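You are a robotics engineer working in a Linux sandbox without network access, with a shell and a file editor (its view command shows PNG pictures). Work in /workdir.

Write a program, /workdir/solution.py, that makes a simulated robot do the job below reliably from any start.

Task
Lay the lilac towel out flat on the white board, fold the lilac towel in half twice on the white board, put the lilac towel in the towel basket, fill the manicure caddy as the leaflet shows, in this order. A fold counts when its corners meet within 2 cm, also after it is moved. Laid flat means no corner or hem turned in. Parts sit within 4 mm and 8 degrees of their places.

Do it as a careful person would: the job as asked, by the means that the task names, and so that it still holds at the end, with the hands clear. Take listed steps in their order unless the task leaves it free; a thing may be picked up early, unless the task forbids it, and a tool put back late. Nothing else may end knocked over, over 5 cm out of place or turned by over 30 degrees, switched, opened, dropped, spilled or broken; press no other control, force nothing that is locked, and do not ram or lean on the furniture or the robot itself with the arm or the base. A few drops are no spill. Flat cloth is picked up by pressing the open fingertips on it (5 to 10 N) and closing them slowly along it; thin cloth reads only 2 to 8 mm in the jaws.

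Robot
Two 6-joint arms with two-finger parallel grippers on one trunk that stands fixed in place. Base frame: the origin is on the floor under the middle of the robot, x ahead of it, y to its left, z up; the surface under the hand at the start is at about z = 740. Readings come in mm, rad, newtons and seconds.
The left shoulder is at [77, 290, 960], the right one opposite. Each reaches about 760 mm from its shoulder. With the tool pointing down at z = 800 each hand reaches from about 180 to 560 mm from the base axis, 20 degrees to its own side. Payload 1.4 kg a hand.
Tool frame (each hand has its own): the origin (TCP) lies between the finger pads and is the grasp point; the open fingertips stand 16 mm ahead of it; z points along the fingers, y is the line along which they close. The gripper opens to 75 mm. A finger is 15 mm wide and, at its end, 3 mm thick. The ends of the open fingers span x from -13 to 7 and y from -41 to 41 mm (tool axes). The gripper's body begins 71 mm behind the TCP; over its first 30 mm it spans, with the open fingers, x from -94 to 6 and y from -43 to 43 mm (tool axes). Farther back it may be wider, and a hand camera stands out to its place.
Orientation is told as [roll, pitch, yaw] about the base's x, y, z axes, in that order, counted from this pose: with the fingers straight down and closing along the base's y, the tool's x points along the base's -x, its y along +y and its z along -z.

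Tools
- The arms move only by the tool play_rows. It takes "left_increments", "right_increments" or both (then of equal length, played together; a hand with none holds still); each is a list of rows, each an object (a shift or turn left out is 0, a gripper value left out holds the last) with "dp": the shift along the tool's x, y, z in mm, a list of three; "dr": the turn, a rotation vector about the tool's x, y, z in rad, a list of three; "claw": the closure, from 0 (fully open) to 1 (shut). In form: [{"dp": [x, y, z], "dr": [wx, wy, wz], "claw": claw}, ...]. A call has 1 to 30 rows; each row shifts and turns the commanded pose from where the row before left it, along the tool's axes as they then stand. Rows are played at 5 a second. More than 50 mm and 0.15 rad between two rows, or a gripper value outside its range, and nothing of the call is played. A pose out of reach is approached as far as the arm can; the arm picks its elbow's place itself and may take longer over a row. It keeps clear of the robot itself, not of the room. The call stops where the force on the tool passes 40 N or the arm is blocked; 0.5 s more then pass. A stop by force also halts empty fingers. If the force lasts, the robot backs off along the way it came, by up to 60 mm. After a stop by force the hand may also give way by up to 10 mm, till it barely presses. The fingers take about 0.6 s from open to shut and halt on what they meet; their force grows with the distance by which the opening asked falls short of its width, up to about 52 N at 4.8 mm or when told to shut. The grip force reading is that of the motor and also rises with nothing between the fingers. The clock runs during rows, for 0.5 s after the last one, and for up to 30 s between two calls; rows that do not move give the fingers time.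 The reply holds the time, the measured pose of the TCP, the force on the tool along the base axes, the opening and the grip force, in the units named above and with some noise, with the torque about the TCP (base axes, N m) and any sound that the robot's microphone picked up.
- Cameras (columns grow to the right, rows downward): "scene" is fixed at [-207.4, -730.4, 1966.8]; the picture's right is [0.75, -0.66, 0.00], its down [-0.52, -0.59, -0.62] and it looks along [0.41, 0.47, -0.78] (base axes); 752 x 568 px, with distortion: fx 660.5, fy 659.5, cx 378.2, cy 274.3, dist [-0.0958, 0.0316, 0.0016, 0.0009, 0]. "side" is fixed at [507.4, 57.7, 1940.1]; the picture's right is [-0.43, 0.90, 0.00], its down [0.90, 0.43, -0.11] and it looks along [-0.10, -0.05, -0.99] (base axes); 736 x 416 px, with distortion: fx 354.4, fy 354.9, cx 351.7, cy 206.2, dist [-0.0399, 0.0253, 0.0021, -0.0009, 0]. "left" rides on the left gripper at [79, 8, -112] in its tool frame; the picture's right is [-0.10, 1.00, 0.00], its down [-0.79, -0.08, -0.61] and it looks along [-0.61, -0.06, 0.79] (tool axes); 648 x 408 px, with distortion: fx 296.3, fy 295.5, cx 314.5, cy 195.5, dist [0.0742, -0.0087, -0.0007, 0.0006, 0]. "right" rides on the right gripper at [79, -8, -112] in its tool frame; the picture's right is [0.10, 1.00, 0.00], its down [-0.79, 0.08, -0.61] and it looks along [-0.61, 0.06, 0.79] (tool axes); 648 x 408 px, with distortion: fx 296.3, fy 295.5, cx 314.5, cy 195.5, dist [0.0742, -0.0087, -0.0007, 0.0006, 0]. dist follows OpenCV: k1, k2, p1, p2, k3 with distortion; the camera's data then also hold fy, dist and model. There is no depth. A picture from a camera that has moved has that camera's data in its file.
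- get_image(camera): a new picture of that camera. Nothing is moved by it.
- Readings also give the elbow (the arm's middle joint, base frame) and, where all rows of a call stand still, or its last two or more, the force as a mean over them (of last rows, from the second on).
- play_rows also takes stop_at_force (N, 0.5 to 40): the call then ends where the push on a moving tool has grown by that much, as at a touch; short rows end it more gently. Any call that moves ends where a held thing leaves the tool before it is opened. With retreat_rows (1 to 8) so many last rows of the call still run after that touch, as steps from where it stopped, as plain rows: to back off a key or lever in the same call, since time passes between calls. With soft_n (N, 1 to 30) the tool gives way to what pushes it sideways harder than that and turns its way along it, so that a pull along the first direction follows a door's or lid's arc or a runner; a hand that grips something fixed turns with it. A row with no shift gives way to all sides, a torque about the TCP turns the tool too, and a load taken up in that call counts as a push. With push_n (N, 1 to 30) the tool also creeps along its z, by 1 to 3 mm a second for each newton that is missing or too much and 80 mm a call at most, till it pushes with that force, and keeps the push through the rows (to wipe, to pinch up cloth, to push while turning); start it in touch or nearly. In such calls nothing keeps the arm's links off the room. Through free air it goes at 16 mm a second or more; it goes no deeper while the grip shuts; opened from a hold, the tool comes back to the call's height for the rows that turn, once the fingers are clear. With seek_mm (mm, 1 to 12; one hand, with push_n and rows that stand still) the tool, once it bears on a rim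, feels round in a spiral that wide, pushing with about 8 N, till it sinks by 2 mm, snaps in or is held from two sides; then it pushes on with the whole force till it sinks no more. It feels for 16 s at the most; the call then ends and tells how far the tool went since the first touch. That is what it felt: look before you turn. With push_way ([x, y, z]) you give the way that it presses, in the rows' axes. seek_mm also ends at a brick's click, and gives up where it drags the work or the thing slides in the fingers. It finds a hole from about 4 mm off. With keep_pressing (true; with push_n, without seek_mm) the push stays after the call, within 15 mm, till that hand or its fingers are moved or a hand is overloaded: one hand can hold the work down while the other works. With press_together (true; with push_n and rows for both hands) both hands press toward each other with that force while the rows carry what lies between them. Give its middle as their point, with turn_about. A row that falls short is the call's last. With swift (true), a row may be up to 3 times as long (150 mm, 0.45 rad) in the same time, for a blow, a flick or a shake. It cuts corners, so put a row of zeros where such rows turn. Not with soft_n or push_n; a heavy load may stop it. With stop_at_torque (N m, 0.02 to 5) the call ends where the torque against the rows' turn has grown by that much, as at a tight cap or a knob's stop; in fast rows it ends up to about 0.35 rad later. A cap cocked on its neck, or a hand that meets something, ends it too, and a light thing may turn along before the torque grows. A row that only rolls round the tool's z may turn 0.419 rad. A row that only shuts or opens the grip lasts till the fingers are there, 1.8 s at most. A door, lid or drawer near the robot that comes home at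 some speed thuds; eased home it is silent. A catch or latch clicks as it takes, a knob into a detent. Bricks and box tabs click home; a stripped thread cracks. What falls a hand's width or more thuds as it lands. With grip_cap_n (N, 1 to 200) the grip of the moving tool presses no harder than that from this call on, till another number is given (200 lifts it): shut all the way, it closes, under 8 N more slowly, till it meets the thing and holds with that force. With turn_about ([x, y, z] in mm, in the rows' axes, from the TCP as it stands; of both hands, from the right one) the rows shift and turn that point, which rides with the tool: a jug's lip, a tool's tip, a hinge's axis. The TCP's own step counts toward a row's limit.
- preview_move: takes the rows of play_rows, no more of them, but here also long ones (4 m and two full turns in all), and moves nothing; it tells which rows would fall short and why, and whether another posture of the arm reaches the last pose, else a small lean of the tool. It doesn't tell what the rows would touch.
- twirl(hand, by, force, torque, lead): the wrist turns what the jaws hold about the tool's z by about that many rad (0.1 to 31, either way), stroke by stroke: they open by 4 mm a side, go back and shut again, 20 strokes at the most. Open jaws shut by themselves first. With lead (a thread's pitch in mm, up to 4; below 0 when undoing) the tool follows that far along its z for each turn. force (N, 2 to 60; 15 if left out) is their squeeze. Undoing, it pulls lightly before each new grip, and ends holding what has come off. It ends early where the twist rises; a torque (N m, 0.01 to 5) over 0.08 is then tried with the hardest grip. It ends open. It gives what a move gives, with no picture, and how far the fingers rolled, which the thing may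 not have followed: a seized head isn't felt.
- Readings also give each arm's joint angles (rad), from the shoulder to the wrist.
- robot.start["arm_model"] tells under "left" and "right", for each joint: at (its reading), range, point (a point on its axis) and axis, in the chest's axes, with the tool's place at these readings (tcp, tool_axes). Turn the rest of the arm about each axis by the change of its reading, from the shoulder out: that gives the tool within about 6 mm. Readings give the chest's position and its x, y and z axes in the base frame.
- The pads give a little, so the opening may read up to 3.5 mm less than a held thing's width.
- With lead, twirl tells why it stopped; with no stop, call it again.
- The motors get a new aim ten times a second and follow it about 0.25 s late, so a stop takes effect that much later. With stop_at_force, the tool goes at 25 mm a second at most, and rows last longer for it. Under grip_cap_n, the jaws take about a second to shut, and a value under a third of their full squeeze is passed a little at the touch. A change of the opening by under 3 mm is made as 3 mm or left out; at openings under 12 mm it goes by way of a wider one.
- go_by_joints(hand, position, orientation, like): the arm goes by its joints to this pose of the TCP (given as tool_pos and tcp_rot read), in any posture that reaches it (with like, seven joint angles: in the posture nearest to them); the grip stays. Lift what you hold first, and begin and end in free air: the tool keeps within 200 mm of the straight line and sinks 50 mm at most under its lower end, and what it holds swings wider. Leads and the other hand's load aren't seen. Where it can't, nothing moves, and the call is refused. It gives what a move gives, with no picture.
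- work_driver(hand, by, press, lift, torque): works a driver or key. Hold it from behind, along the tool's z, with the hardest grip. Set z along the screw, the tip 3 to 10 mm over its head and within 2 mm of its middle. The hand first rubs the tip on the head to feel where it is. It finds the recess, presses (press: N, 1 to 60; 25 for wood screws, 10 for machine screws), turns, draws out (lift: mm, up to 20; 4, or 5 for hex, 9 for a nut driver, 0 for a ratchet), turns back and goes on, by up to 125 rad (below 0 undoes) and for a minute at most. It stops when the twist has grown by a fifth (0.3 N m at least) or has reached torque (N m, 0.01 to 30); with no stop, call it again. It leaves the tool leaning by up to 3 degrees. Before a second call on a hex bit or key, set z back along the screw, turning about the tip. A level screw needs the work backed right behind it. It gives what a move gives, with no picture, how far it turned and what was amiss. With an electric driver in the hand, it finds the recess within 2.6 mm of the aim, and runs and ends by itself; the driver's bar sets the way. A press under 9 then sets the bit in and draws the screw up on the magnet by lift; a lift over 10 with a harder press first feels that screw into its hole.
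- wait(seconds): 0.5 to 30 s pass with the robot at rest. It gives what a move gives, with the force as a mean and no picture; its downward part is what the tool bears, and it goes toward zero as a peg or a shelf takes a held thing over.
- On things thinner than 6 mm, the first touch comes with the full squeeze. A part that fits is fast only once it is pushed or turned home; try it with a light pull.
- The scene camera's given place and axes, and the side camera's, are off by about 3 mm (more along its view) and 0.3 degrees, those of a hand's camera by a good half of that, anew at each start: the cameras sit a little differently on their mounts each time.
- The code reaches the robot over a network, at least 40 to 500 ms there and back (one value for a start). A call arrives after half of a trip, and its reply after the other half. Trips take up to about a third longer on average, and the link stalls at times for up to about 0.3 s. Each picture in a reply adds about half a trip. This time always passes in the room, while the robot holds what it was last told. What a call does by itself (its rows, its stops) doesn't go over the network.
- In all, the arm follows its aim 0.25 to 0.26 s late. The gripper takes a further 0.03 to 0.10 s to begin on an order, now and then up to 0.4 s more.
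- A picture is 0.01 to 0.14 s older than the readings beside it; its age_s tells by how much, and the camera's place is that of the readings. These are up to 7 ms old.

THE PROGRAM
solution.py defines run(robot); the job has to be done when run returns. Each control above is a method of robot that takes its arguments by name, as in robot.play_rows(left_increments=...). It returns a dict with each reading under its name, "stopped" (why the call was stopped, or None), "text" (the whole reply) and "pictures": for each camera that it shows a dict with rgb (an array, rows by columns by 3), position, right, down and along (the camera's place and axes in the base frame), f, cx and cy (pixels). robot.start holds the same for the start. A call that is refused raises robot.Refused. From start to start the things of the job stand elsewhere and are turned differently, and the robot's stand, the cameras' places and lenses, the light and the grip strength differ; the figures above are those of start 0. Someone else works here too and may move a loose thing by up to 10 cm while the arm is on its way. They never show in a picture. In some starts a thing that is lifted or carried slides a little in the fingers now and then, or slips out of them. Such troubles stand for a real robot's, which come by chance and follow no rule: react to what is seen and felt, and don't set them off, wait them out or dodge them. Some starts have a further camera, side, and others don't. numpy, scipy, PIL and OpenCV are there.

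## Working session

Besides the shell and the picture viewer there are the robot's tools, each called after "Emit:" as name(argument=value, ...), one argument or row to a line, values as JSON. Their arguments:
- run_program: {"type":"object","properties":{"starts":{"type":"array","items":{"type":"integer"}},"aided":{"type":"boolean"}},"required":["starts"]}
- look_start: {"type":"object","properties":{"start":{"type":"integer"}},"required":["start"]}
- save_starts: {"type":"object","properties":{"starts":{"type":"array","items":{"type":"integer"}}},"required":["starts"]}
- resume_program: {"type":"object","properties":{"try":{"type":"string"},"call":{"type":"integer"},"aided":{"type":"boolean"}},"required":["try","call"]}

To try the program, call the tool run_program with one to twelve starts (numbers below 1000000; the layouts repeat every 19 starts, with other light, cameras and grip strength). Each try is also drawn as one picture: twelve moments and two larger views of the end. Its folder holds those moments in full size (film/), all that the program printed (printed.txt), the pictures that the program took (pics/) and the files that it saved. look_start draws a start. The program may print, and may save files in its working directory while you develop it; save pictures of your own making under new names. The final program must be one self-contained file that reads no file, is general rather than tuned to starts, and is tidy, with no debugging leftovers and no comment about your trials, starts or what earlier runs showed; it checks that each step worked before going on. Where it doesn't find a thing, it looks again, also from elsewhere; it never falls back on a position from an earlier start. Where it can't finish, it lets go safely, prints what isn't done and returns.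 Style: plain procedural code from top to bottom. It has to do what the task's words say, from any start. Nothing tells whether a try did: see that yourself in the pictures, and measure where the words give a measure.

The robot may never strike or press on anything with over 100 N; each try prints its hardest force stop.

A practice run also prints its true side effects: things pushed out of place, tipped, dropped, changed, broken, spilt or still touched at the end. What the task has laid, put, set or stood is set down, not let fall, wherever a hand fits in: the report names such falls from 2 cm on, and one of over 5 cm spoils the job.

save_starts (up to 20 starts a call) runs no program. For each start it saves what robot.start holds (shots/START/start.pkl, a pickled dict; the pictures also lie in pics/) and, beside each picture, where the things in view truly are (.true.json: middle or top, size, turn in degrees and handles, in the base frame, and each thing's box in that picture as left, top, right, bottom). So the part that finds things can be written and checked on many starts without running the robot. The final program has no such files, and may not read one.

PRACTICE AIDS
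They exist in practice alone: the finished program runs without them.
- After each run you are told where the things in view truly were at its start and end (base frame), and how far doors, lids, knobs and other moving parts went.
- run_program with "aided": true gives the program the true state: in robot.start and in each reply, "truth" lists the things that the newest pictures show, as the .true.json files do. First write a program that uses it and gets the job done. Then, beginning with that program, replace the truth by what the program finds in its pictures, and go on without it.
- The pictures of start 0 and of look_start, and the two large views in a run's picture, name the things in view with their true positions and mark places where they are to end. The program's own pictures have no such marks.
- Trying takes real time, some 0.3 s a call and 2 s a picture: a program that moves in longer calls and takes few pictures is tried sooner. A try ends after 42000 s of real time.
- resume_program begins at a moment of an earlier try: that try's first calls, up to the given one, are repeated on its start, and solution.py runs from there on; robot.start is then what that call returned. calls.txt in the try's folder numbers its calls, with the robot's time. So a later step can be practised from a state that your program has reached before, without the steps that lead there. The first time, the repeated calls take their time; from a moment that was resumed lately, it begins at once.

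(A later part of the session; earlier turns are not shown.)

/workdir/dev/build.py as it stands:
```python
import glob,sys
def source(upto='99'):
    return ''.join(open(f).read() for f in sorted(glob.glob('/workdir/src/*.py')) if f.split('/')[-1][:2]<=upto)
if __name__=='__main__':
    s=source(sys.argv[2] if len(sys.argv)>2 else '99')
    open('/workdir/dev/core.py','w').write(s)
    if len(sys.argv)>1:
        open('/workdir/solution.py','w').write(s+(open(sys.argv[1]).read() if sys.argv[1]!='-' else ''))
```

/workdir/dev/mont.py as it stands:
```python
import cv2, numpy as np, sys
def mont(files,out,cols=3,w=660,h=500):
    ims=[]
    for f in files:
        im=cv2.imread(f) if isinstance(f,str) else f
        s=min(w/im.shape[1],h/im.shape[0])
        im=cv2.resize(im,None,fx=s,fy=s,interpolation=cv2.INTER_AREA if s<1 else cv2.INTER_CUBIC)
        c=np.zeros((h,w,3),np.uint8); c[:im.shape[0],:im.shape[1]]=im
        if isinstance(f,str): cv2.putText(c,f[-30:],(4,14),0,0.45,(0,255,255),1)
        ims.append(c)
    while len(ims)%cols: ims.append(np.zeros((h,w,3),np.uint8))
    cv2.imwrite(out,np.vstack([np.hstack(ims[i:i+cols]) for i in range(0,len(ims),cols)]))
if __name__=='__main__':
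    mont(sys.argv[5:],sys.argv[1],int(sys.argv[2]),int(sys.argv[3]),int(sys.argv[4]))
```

```bash
cd /workdir; cat dev/e17.py; echo ------; cat dev/e15.py; echo -----; cat dev/rig.py; echo -----; cat dev/t98.py dev/t100.py
```

```text
CAP = 330
trace_cloth(CAP)
def frame(st):
    c = own_corners(st); c = c[ORDER] if len(ORDER) == 4 else c
    box = mine(st, towel_truth(st)['corners'])[:, :2]; m = box.mean(0)
    ways = unit(box - np.roll(box, 1, 0)); lens = norm(box - np.roll(box, 1, 0)); a = ways[lens.argmax()]
    a = a * np.sign(a @ (m - c[:, :2].mean(0))); return c, a, square_to(a, c[:, :2].mean(0) - m)
def stack(st):
    c, a, b = frame(st)
    return 'STACK %d' % norm(c[:, None, :2] - c[None, :, :2]).max(), ints((c[1:, :2] - c[0, :2]) @ np.array([b, a]).T), ints(c[:, 2] - BOARD_Z)
ORDER = []
def snaps(st, tag):
    c, a, b = frame(st); keep = st.robot.tag; park(st, ['left'])
    for name, way in (('end', -a),):
        st.robot.tag = 'snap %s %s' % (tag, name)
        try: look_over(st, 'right', at_height(c[:, :2].mean(0) + (rectangle((90, 90)) + 15) @ np.array([a, -b]), BOARD_Z + 10), [], 230., unit(at_height(0.75 * way, 1.0)))
        except OutOfReach: say('snap out of reach')
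    st.robot.tag = keep
_fa = fold_across
def fold_across(st, corners):
    c = own_corners(st); l = local_to(pose_of(st, 'board'), c)
    right, left = [k for k in np.argsort(c[:, 2]) if l[k, 1] < 0], [k for k in np.argsort(c[:, 2]) if l[k, 1] >= 0]
    ORDER[:] = right + left[::-1]
    r = _fa(st, corners); say(*stack(st)); snaps(st, 'board'); return r
_pa = put_away
def put_away(st, corners):
    r = _pa(st, corners); say(*stack(st), 'box', ints(local_to(st.basket, mine(st, towel_truth(st)['corners'])))); return r
_ib = in_basket
def in_basket(st):
    r = _ib(st); snaps(st, 'basket'); return True
def body(st):
    locate_board(st, [make_view(st, n, p) for n, p in st.robot.start['pictures'].items()])
    try: tend_towel(st)
    except (Late, GiveUp) as e: say('cloth stopped', repr(e))
def run(robot): experiment(robot, body)
------
CAP = 760
trace_bottles(); trace_cloth(CAP - 110)
def stack(st):
    c = own_corners(st); c = c[ORDER] if len(ORDER) == 4 else c
    box = mine(st, towel_truth(st)['corners'])[:, :2]; m = box.mean(0)
    ways = unit(box - np.roll(box, 1, 0)); lens = norm(box - np.roll(box, 1, 0)); a = ways[lens.argmax()]
    a = a * np.sign(a @ (m - c[:, :2].mean(0))); b = square_to(a, c[:, :2].mean(0) - m)
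    return 'STACK %d' % norm(c[:, None, :2] - c[None, :, :2]).max(), ints((c[1:, :2] - c[0, :2]) @ np.array([b, a]).T), ints(c[:, 2] - BOARD_Z)
ORDER = []
COUNT = [0]
def depth(): return (44.0, 52.0)[(COUNT[0] + START // 2) % 2]
_pp = plan_pinch
def plan_pinch(st, hand, edge, inward, d, *a, **k):
    return _pp(st, hand, edge, inward, depth() if k.get('rock') == 2.0 else d, *a, **k)
_fa = fold_across
def fold_across(st, corners):
    c = own_corners(st); l = local_to(pose_of(st, 'board'), c)
    right, left = [k for k in np.argsort(c[:, 2]) if l[k, 1] < 0], [k for k in np.argsort(c[:, 2]) if l[k, 1] >= 0]
    ORDER[:] = right + left[::-1]
    r = _fa(st, corners); say(*stack(st)); return r
def snaps(st, tag):
    c = own_corners(st)[:, :2].mean(0); m = mine(st, towel_truth(st)['corners'])[:, :2].mean(0); keep = st.robot.tag
    park(st, ['left'])
    for name, centre, size, dist in (('above', (c + 2 * m) / 3, 200, 260.),):
        st.robot.tag = 'snap %s %s' % (tag, name)
        v = look_over(st, 'right', at_height(centre + rectangle((size, size)), BOARD_Z), [], dist)
    st.robot.tag = keep
_pa = put_away
def put_away(st, corners):
    COUNT[0] += 1; say('DEPTH', depth()); r = _pa(st, corners); say(*stack(st), 'box', ints(local_to(st.basket, mine(st, towel_truth(st)['corners'])))); return r
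_ib = in_basket
def in_basket(st):
    r = _ib(st); snaps(st, 'basket')
    if st.reply['t'] < CAP - 310: say('FORCED REDO'); return False
    return r
trace('corner_from_above', lambda st, r, *a: ints(r - own_corners(st)[np.argsort(norm(own_corners(st)[:, :2] - r) + 3 * own_corners(st)[:, 2])[0], :2]))
_fs = fill_socket
def fill_socket(st, b):
    if st.reply['t'] > CAP - 40: raise Late()
    return _fs(st, b)
def body(st):
    locate_board(st, [make_view(st, n, p) for n, p in st.robot.start['pictures'].items()])
    try: tend_towel(st)
    except (Late, GiveUp) as e: say('cloth stopped', repr(e))
    set_down(st); park(st, HANDS)
    if st.reply['t'] < CAP - 100:
        try: fill_caddy(st)
        except (Late, GiveUp) as e: say('bottles stopped', repr(e))
def run(robot): experiment(robot, body)
-----


# ======== experiment rig (development only)
import os, pickle, time, copy, traceback
np.set_printoptions(precision=1, suppress=True, linewidth=200)
RUN = int(os.path.basename(os.getcwd()).split('_')[0]) if os.path.basename(os.getcwd())[0].isdigit() else int(os.environ.get('RUN', 0))
START = int(os.getcwd().split('_start')[-1].split('_')[0]) if '_start' in os.getcwd() else 0


class Logged:
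    def __init__(self, robot):
        self.robot, self.start, self.Refused, self.log, self.st, self.truth, self.tag = robot, robot.start, robot.Refused, [], None, robot.start.get('truth'), ''
        self.known = {}
        self.t0 = time.time()
        self.note(robot.start)

    def note(self, r):
        for t in r.get('truth') or []:
            if 'centre' in t: self.known[t['name']] = t

    def __getattr__(self, name):
        def call(**kw):
            r = getattr(self.robot, name)(**kw)
            self.note(r)
            keep = {k: v for k, v in r.items() if k not in ('pictures', 'truth')}
            keep['pictures'] = {c: {k: v for k, v in p.items() if k != 'rgb'} for c, p in (r.get('pictures') or {}).items()}
            self.log.append(dict(n=len(self.log) + 1, call=name, kw=kw, tag=self.tag, r=keep, real=time.time() - self.t0, truth=dict(self.known),
                                 aim=dict(self.st.aim) if self.st else None, belief=self.st.belief.copy() if self.st else None,
                                 doubt=self.st.doubt.astype(np.float32) if self.st and name == 'get_image' else None,
                                 seen_at=dict(self.st.seen_at) if self.st else None))
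            if r.get('stopped') or 'out of reach' in r.get('text', ''):
                say("   !! call", len(self.log), self.tag, r.get('stopped'), [l for l in r['text'].split(chr(10)) if 'reach' in l])
            return r
        return call

    def save(self):
        pickle.dump(self.log, open('log.pkl', 'wb'))


def mine(st, p):
    """A true place in my frame (by the board)."""
    b = st.robot.known['white board']
    p = np.asarray(p, float)
    return placed(pose_of(st, 'board'), at_height(local_to(np.array([*b['centre'][:2], np.radians(b['yaw'] + 90)]), p), p[..., 2]))


def own_corners(st):
    return mine(st, st.robot.known['lilac towel']['own_corners'])


def tell(st, tag, hands=()):
    st.robot.tag = tag
    t = st.robot.known.get('lilac towel', {})
    s = '%s #%d t=%.0f real=%.0f open=%s' % (tag, len(st.robot.log), st.reply['t'], time.time() - st.robot.t0, t.get('lies_open'))
    for h in hands:
        p, R = pose_now(st, h)
        s += ' | %s %s w=%.1f F=%s' % (h[0], p, st.reply[h + '_grip_width'], st.reply[h + '_force'])
        if t:
            c = (own_corners(st) - p) @ R
            k = norm(c).argmin()
            s += ' corner%d in tool %s' % (k, c[k])
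    say(s)


def resumed(robot):
    """The state that an earlier try had at the call from which this one goes on."""
    import glob
    here = robot.start
    for d in sorted(glob.glob('/workdir/runs/*_start%d' % START) + glob.glob('/workdir/runs/*_start%d_*' % START), reverse=True):
        if not os.path.exists(d + '/log.pkl') or os.path.samefile(d, '.'): continue
        L = pickle.load(open(d + '/log.pkl', 'rb'))
        for i, l in enumerate(L):
            r = l['r']
            if 't' in r and abs(r['t'] - here['t']) < 0.6 and all(norm(np.subtract(r[h + '_tool_pos'], here[h + '_tool_pos'])) < 1.5 for h in HANDS):
                say('resumed from', d, l['n'], r['t'], here['t'])
                first = pickle.load(open(d + '/start.pkl', 'rb'))
                st = start_state(SimpleNamespace(start=first))
                shots = [e for e in L if e['doubt'] is not None]
                st.doubt = ([e for e in shots if e['n'] > l['n']] or shots[-1:])[0]['doubt'].astype(float)
                st.robot, st.reply, st.belief, st.aim, st.seen_at = robot, here, l['belief'].copy(), dict(l['aim']), dict(l['seen_at'])
                robot.known = {**l['truth'], **robot.known}
                return st, first
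    raise SystemExit('no such moment')


def experiment(robot, body):
    robot = Logged(robot)
    if robot.start['t'] > 0.5:
        st, first = resumed(robot)
    else:
        st, first = start_state(robot), robot.start
    robot.st = st
    pickle.dump({k: ({c: {**p, 'rgb': np.zeros(p['rgb'].shape, np.uint8)} for c, p in v.items() if c in HANDS} if k == 'pictures' else v) for k, v in first.items()}, open('start.pkl', 'wb'))
    try:
        body(st)
    except Exception:
        say(traceback.format_exc())
    finally:
        robot.save()


def say(*a):
    with open('res.txt', 'a') as f: print(*a, file=f)
print_ = print



DEPTH = [0]
def trace(name, after=None, before=None):
    """Log each call of a function of the program."""
    inner = globals()[name]
    def outer(st, *a, **k):
        n0, t0, tag = len(st.robot.log), st.reply['t'], st.robot.tag
        label = ' '.join([name] + [x if isinstance(x, str) else x.name for x in a if isinstance(x, str) or hasattr(x, 'socket')])
        st.robot.tag = label
        if before: say('  ' * DEPTH[0] + '> ' + label, before(st, *a, **k))
        DEPTH[0] += 1
        try: r = inner(st, *a, **k)
        finally: DEPTH[0] -= 1; st.robot.tag = tag
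        try: extra = after(st, r, *a, **k) if after else r
        except Exception as e: extra = 'log failed %r' % e
        if extra != 'quiet': say('  ' * DEPTH[0] + label, '#%d-%d t=%.0f+%.0f' % (n0, len(st.robot.log), t0, st.reply['t'] - t0), extra)
        if DEPTH[0] <= 1: st.robot.save()
        return r
    globals()[name] = outer


def ints(x): return np.round(x).astype(int).tolist()
def r1(x): return np.round(x, 1).tolist()
NAMES={'remover':'remover bottle','cuticle oil':'cuticle oil bottle','hand cream':'hand cream pot','base coat':'base coat bottle','red lacquer':'red lacquer bottle','plum lacquer':'plum lacquer bottle','top coat':'top coat bottle'}
def true_foot(st,b):
    t=st.robot.known[NAMES[b.name]]; return np.array([*t['centre'][:2],t['centre'][2]-b.height/2])
def true_hole(st,b):
    c=st.robot.known['manicure caddy']; return placed([*c['centre'][:2],np.radians(c['yaw'])],at_height(b.socket,CADDY_Z))
def rel(st,b): return r1(true_foot(st,b)-true_hole(st,b)), st.robot.known[NAMES[b.name]]['tilt']


def trace_bottles():
    trace('locate_board', lambda st, r, v: r1(pose_of(st, 'board')[:2] - st.robot.known['white board']['centre'][:2]))
    trace('survey_kit', lambda st, r: (r1(pose_of(st, 'caddy')[:2] - mine(st, st.robot.known['manicure caddy']['centre'])[:2]),
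          [None if b.foot is None else int(norm((b.foot - mine(st, true_foot(st, b)))[:2])) for b in st.bottles]))
    trace('take_bottle', lambda st, r, b, p, t: (r, 'hold', p.hold, 'lean %.2f tilt %.1f' % (np.arccos(-p.take[2, 2]), p.tilt), st.reply['left_grip_width'], st.reply['left_grip_force']))
    trace('has_slid', lambda st, r, *a: 'SLID' if r else 'quiet')
    trace('follow_caddy', lambda st, r, b, p, *a: (bool(r), 'mid', r1(held_pose(st, p)[0] + b.height / 2 * (held_pose(st, p)[1] - UP) - socket_of(st, b, CADDY_Z)), 'true', rel(st, b)))
    trace('release_bottle', lambda st, r, b, p: 'quiet', lambda st, b, p: (r1(held_pose(st, p)[0] - socket_of(st, b, CADDY_Z)), rel(st, b)))
    trace('seat_bottle', lambda st, r, b, p: (r, rel(st, b)))
    trace('stand_bottle', lambda st, r, b, *a: rel(st, b))
    trace('in_socket', lambda st, r, b, v: 'quiet' if r else (len(v), rel(st, b)))
    trace('fill_socket', lambda st, r, b: '')
    trace('fill_caddy', lambda st, r: [rel(st, b) for b in st.bottles])


def towel_truth(st): return st.robot.known.get('lilac towel', {})
def near_true(st, p):
    d = norm(own_corners(st)[:, :2] - np.asarray(p)[:2]); return '%d:%d' % (d.argmin(), d.min())
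def in_tool(st, h):
    p, R = pose_now(st, h); c = (own_corners(st) - p) @ R; k = norm(c).argmin()
    return '%s w%.1f c%d%s' % (h[0], st.reply[h + '_grip_width'], k, ints(c[k]))
def on_board(st): return [ints(at_height(local_to(pose_of(st, 'board'), c), c[2] - BOARD_Z)) for c in own_corners(st)]
def gaps(st):
    c = own_corners(st); d = norm(c[:, None, :2] - c[None, :, :2]); e = norm(c[:, None] - c[None])
    return 'pairs %s spread %d (3d %d)' % (sorted(ints(np.sort(d, 1)[:, 1])), d.max(), e.max())
FLAWS = {}
_flaws_of = flaws_of
def flaws_of(*a):
    FLAWS.clear(); FLAWS.update(_flaws_of(*a)); return dict(FLAWS)
def flaws(st): return {k: round(float(v), 2) for k, v in FLAWS.items() if v >= (0.98 if k == 'long' else 0.9)}


class Late(Exception): pass


def trace_cloth(limit=1e9):
    def seen(st, r, *a):
        return 'open %s area %.2f' % (towel_truth(st).get('lies_open'), r.area / 100300), ['%.2f@%s' % (c.like, near_true(st, c.place)) for c in towel_corners(r) if c.like > 0.1]
    inner = globals()['see_towel']
    def limited(st, *a):
        if st.reply['t'] - st.robot.start['t'] > limit: raise Late()
        return inner(st, *a)
    globals()['see_towel'] = limited
    trace('see_towel', seen)
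    trace('shape_of', lambda st, r, towel, reached: (r and r[0], flaws(st), on_board(st)) if r or reached or towel.area > 90000 else 'quiet')
    trace('open_up', lambda st, r, t: 'quiet')
    trace('pinch', lambda st, r, grips, *a: (r, ['%s %.2f d%d' % (in_tool(st, h), getattr(g, 'sure', 1), g.depth) for h, g in grips.items()]))
    trace('draw_out', lambda st, r, h: (r, in_tool(st, h)))
    trace('second_corner', lambda st, r, h: r and '%.2f@%s' % (r.sure, near_true(st, r.edge)))
    trace('spread_out', lambda st, r: ('span %d' % r, [in_tool(st, h) for h in HANDS]))
    trace('lay_back', lambda st, r: '')
    trace('turn_round', lambda st, r, t, a: ('%.2f' % a, on_board(st)))
    trace('fold_over', lambda st, r, *a: (r, [in_tool(st, h) for h in st.grips], gaps(st)))
    for name in ('fold_forward', 'fold_across', 'put_away'): trace(name, lambda st, r, c: (r, gaps(st), on_board(st)))
    trace('find_basket', lambda st, r: r1(st.basket[:2] - mine(st, st.robot.known["towel basket"]['centre'])[:2]))
    trace('in_basket', lambda st, r: (r, flaws(st), gaps(st), ints(own_corners(st)[:, 2])))
    trace('tend_towel', lambda st, r: 'TOWEL DONE')
-----
from load import *
# collect the close views of the stack: /tmp/snaps.pkl
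out=[]
for d in sorted(glob.glob('/workdir/runs/02[5-9]_start*')+glob.glob('/workdir/runs/03*_start*')):
    if not os.path.exists(d+'/log.pkl'): continue
    T=Try(d); L=T.L
    for j in T.shots:
        if not (L[j]['tag'].startswith('snap') or L[j]['tag']=='in_basket'): continue
        v=T.view(j); c=T.corners(j); box=T.mine(j,L[j]['truth']['lilac towel']['corners'])[:,:2]; m=box.mean(0)
        ways=unit(box-np.roll(box,1,0)); a=ways[norm(box-np.roll(box,1,0)).argmax()]; a=a*np.sign(a@(m-c[:,:2].mean(0)))
        del v.soft
        out.append(dict(d=d[-12:],j=j,tag=L[j]['tag'],v=v,c=c[np.argsort(c[:,2])],a=a,board=pose_of(T.st,'board')))
pickle.dump(out,open('/tmp/snaps.pkl','wb'))
from load import *
import ply
ims=[]; kw=eval(os.environ.get('KW','{}'))
for s in pickle.load(open('/tmp/snaps.pkl','rb')):
        if s['tag'] not in sys.argv[1:]: continue
        v,c,a=s['v'],s['c'],s['a']; v.soft=cv2.GaussianBlur(v.rgb.astype(np.float32),(0,0),0.7)+3
        sides=np.array([a,[-a[1],a[0]]]); place=np.median(c[:,:2],0); show={}
        f=ply.ply_corners(v,place,sides,show=show,**kw)
        im=show['colours'][...,::-1]; ref=np.median(im[120:150,120:150].reshape(-1,3),0); im=np.clip(im/ref*200,0,255).astype(np.uint8).copy()
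        im[show['E'][0]]=(255,120,0); im[show['E'][1]]=(0,170,0)
        im=cv2.resize(im,None,fx=1.25,fy=1.25,interpolation=cv2.INTER_NEAREST)
        for q in show['cells']*1.25: cv2.circle(im,(int(q[1]),int(q[0])),4,(0,0,255),1)
        V=norm(f[:,None]-f[None]).max(initial=0)
        cv2.putText(im,'%s true %d seen %d'%(s['d'][-3:],norm(c[:,None,:2]-c[None,:,:2]).max(),V),(3,194),0,0.45,(0,0,200),1); ims.append(im)
h,w=ims[0].shape[:2]; mont(ims[:42],'/workdir/v/m1.png',7,w,h)
```

```bash
cd /workdir/dev; cat t101.py; cat load.py; python3 build.py; timeout 550 python3 t101.py
```

```text
import pickle,glob,os,numpy as np
for d in sorted(glob.glob('/workdir/runs/01[4-7]_start*')+glob.glob('/workdir/runs/02[4-9]_start*'))+sorted(glob.glob('/workdir/runs/030*_start*')):
    if not os.path.exists(d+'/log.pkl'): continue
    L=pickle.load(open(d+'/log.pkl','rb'))
    for e in [i for i,l in enumerate(L) if l['tag']=='put_away' and L[i-1]['tag']=='pinch']:
        try: end=[i for i in range(e,len(L)) if L[i]['tag']!='put_away'][0]-1
        except IndexError: continue
        if end-e<4: continue
        c=np.array(L[end]['truth']['lilac towel']['own_corners']); s=np.linalg.norm(c[:,None,:2]-c[None,:,:2],axis=-1).max()
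        w=[L[i]['r']['right_grip_width'] for i in range(e-2,end-1) if 't' in L[i]['r']]; f=[L[i]['r']['right_grip_force'] for i in range(e-2,end-1) if 't' in L[i]['r']]
        print(d[-12:],'open %2.0f spread %3.0f'%(L[e-3]['r']['right_grip_width'],s),'drop %.2f'%(np.mean(w[1:3])-np.mean(w[-2:])),'%.2f'%(w[0]-w[-2]),w,'F',f[1],f[-1], '<<<' if s>32 else '')
# rebuild views from a try's log
import sys,pickle,glob,json,os; sys.path.insert(0,'/workdir/dev')
from core import *
from mont import mont
np.set_printoptions(precision=1,suppress=True,linewidth=200)
class Try:
    def __init__(s,d):
        s.d=d; s.L=pickle.load(open(d+'/log.pkl','rb')); k=int(d.rstrip('/').split('_start')[-1]); s.k=k
        pics={c:s.picture('%s/pics/000_%s.png'%(d,c)) for c in ('left','right','scene','side') if os.path.exists('%s/pics/000_%s.png'%(d,c))}
        if os.path.exists(d+'/start.pkl'): start=pickle.load(open(d+'/start.pkl','rb'))
        else: start=pickle.load(open(f'/workdir/shots/{k}/start.pkl','rb'))
        s.start=start; s.st=start_state(SimpleNamespace(start=start))
        files=sorted(glob.glob(d+'/pics/*.png'),key=lambda f:int(os.path.basename(f).split('_')[0])); files=[f for f in files if not os.path.basename(f).startswith('000')]
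        s.shots=[i for i,l in enumerate(s.L) if l['call']=='get_image']
        s.file=dict(zip(s.shots,files))
    def picture(s,f):
        p=json.load(open(f[:-4]+'.json')); p['rgb']=cv2.imread(f)[:,:,::-1].copy(); return p
    def view(s,i):
        """view of log entry i, with the calibration as it was after that picture"""
        l=s.L[i]; st=s.st; nxt=s.L[min(i+1,len(s.L)-1)]
        st.reply=[e['r'] for e in s.L[:i] if 't' in e['r']][-1] if any('t' in e['r'] for e in s.L[:i]) else s.start
        st.belief=nxt['belief'].copy(); st.seen_at=dict(nxt['seen_at']); st.doubt=l['doubt'].astype(float); st.aim=dict(l['aim'])
        c=l['kw']['camera']; p=dict(l['r']['pictures'][c]); p['rgb']=cv2.imread(s.file[i])[:,:,::-1].copy()
        v=make_view(st,c,p)
        if i==len(s.L)-1 and c in HANDS: v=register(st,v,'board',board_edges,(28,12,5,3),40) or v
        return v
    def mine(s,i,p):
        b=s.L[i]['truth']['white board']; p=np.asarray(p,float)
        return placed(pose_of(s.st,'board'),at_height(local_to(np.array([*b['centre'][:2],np.radians(b['yaw']+90)]),p),p[...,2]))
    def corners(s,i): return s.mine(i,s.L[i]['truth']['lilac towel']['own_corners'])
def ortho(v,B,z=748,step=1.0,half=(240,280)):
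    g=level_grid(B[:2]-half,B[:2]+half,step,z); px=project(v,g)
    im=sample(v.rgb,px)[...,::-1]*(0.5+0.5*in_sight(v,px))[...,None]
    return np.ascontiguousarray(im[::-1,::-1]).astype(np.uint8), (lambda p: np.stack([g[-1,-1,1]-np.asarray(p)[...,1],g[-1,-1,0]-np.asarray(p)[...,0]],-1)/step)
/014_start57 open 62 spread  25 drop 0.40 0.80 [9.0, 8.6, 8.6, 8.2, 8.2] F 52.0 52.3 
/014_start60 open 62 spread  16 drop 0.40 0.40 [8.4, 8.4, 8.4, 8.0, 8.0] F 46.5 44.2 
/014_start62 open 62 spread  33 drop 1.00 1.70 [9.9, 9.2, 9.2, 8.2, 8.2] F 50.4 46.0 <<<
/014_start65 open 62 spread  57 drop 0.40 0.60 [8.5, 8.3, 8.3, 7.9, 7.9] F 49.9 48.3 <<<
/014_start69 open 62 spread  17 drop 0.30 0.40 [8.2, 8.1, 8.1, 7.8, 7.8] F 56.8 54.2 
/014_start72 open 61 spread   9 drop 0.35 1.40 [9.3, 8.2, 8.2, 7.9, 7.8] F 46.5 44.6 
/014_start73 open 62 spread  22 drop 0.30 0.60 [9.0, 8.7, 8.7, 8.4, 8.4] F 59.2 59.0 
/015_start76 open 62 spread  22 drop 0.00 0.00 [8.0, 8.0, 8.0, 8.0, 8.0] F 43.9 43.6 
/015_start76 open 62 spread  23 drop 0.00 1.00 [11.2, 10.2, 10.2, 10.2, 10.2] F 46.3 46.6 
/015_start76 open 62 spread 137 drop 0.00 0.40 [9.0, 8.6, 8.6, 8.6, 8.6] F 17.4 16.8 <<<
/015_start77 open 62 spread  19 drop 0.15 1.10 [9.2, 8.1, 8.1, 8.1, 7.8] F 49.4 48.7 
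/015_start79 open 62 spread 117 drop 0.00 0.40 [7.2, 6.8, 6.8, 6.8, 6.8] F 36.4 36.8 <<<
/015_start80 open 62 spread  29 drop 0.00 0.40 [9.0, 8.6, 8.6, 8.6, 8.6] F 48.1 47.4 
/015_start83 open 62 spread  20 drop 0.00 0.30 [11.8, 11.8, 11.5, 11.5, 11.8] F 51.1 50.2 
/015_start84 open 62 spread  16 drop 0.10 0.50 [8.5, 8.2, 8.0, 8.0, 8.0, 8.0] F 32.7 31.6 
/015_start93 open 62 spread  16 drop 0.30 1.20 [9.6, 8.7, 8.7, 8.4, 8.4] F 46.7 45.4 
/015_start94 open 63 spread  14 drop 0.15 0.80 [11.2, 10.7, 10.4, 10.4, 10.4] F 57.8 56.8 
/016_start98 open 54 spread  21 drop 0.30 1.10 [8.9, 8.1, 8.1, 7.8, 7.8] F 45.9 45.1 
017_start114 open 65 spread  34 drop 0.60 0.60 [11.2, 11.2, 11.2, 10.6, 10.6] F 51.8 49.8 <<<
017_start119 open 65 spread  18 drop 0.20 0.80 [9.0, 8.4, 8.4, 8.2, 8.2] F 52.7 51.9 
017_start120 open 65 spread  36 drop 0.50 0.60 [11.6, 11.4, 11.6, 11.0, 11.0] F 50.3 48.1 <<<
025_start145 open 50 spread  18 drop 0.15 1.00 [8.8, 8.1, 8.1, 7.8, 7.8, 8.1] F 37.1 37.3 
025_start147 open 50 spread  15 drop 0.10 0.40 [8.5, 8.1, 8.1, 8.1, 8.1, 7.9] F 26.7 27.1 
025_start148 open 50 spread  19 drop 0.30 0.70 [8.3, 7.9, 7.9, 7.9, 7.6, 7.6] F 39.0 37.6 
025_start149 open 51 spread  16 drop 0.20 0.80 [8.9, 8.5, 8.5, 8.5, 8.1, 8.5] F 26.4 26.8 
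025_start150 open 50 spread  15 drop 0.20 1.00 [8.0, 7.2, 7.2, 7.0, 7.0, 7.0] F 45.6 44.1 
025_start151 open 51 spread  13 drop 0.00 1.00 [8.4, 7.4, 7.4, 7.4, 7.4, 7.4] F 40.3 40.1 
025_start151 open 50 spread  16 drop 0.15 0.70 [8.8, 8.3, 8.3, 8.1, 8.1, 8.2] F 30.4 30.2 
025_start152 open 51 spread  17 drop 0.15 2.90 [10.7, 7.8, 8.1, 7.8, 7.8, 7.8] F 32.0 31.1 
025_start153 open 51 spread  13 drop 0.40 1.10 [8.3, 7.6, 7.6, 7.2, 7.2, 7.2] F 47.0 45.9 
025_start154 open 50 spread  15 drop 0.30 0.80 [8.2, 7.7, 7.7, 7.4, 7.4, 7.4] F 50.4 49.0 
025_start154 open 51 spread  14 drop 0.20 0.70 [8.2, 7.8, 7.8, 7.5, 7.5, 7.7] F 56.5 55.8 
025_start155 open 50 spread  17 drop 0.00 0.50 [8.1, 7.6, 7.6, 7.6, 7.6, 7.6] F 36.0 36.1 
025_start156 open 50 spread  35 drop 0.80 1.90 [8.5, 7.4, 7.4, 6.7, 6.6, 6.6] F 39.1 35.3 <<<
028_start171 open 53 spread  18 drop 0.30 0.70 [8.2, 7.8, 7.8, 7.5, 7.5, 7.5] F 41.0 39.5 
028_start172 open 60 spread  18 drop 1.10 2.00 [10.8, 9.9, 9.9, 8.8, 8.8, 8.8] F 43.0 38.5 
028_start174 open 53 spread  13 drop 0.40 0.60 [8.2, 8.0, 8.0, 7.8, 7.6, 7.6] F 40.8 39.1 
028_start175 open 52 spread  27 drop 0.40 0.60 [8.4, 8.2, 8.2, 7.8, 7.8, 7.8] F 28.5 25.9 
028_start177 open 61 spread  24 drop 0.40 1.90 [14.7, 13.2, 13.2, 12.8, 12.8, 12.8] F 38.5 36.1 
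028_start180 open 61 spread  29 drop 0.10 1.60 [9.8, 8.4, 8.5, 8.4, 8.2, 8.5] F 45.1 45.5 
028_start181 open 61 spread  21 drop 0.95 1.90 [10.8, 10.0, 10.0, 8.9, 8.9, 9.2] F 46.6 42.0 
028_start183 open 52 spread  17 drop 0.50 0.90 [8.7, 8.3, 8.3, 8.1, 7.8, 7.8] F 40.4 39.0 
028_start183 open 61 spread  31 drop 0.20 1.10 [8.7, 7.8, 7.8, 7.6, 7.6, 7.6] F 54.0 52.9 
028_start184 open 60 spread  14 drop 0.20 0.40 [8.6, 8.4, 8.4, 8.2, 8.2, 8.2] F 29.3 26.2 
028_start184 open 53 spread  15 drop 0.30 1.00 [8.2, 7.4, 7.6, 7.0, 7.2, 7.2] F 52.2 51.0 
028_start185 open 61 spread  20 drop 0.70 1.60 [13.4, 12.5, 12.5, 11.8, 11.8, 11.8] F 49.5 45.4 
028_start187 open 53 spread  26 drop 0.40 0.90 [8.7, 8.3, 8.3, 8.0, 7.8, 8.0] F 42.3 40.3 
030_start175 open 51 spread  97 drop 0.90 1.70 [8.4, 7.6, 7.6, 6.7, 6.7, 6.7] F 35.3 30.4 <<<
030_start177 open 51 spread  67 drop 0.80 2.00 [8.8, 7.7, 7.7, 7.5, 6.8, 7.0] F 42.5 38.9 <<<
030_start180 open 51 spread  87 drop 0.65 1.40 [8.2, 7.5, 7.5, 6.7, 6.8, 6.9] F 33.5 31.3 <<<
030_start181 open 50 spread  23 drop 0.30 0.50 [7.8, 7.6, 7.6, 7.3, 7.3, 7.3] F 51.1 49.7 
030_start183 open 51 spread  17 drop 0.45 0.40 [7.1, 6.9, 6.9, 6.7, 6.7, 6.2] F 49.9 45.3 
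030_start184 open 50 spread  95 drop 0.70 1.30 [8.0, 7.4, 7.4, 6.7, 6.7, 6.7] F 35.1 30.5 <<<
030_start185 open 50 spread  13 drop 0.20 0.90 [8.3, 7.4, 7.4, 7.4, 7.4, 7.0] F 36.9 34.6 
030_start190 open 50 spread   7 drop 0.15 0.30 [7.9, 7.6, 7.9, 7.6, 7.6, 7.6] F 42.0 40.2 
030_start191 open 50 spread  11 drop 0.35 0.00 [7.2, 6.8, 7.2, 7.2, 7.2, 6.1] F 45.9 40.7 
030_start193 open 50 spread  17 drop 0.00 0.40 [7.8, 7.4, 7.4, 7.4, 7.4, 7.4] F 45.7 44.1 
030_start197 open 51 spread  47 drop 0.10 2.20 [8.9, 6.8, 6.8, 6.7, 6.7, 6.7] F 44.4 44.2 <<<
```

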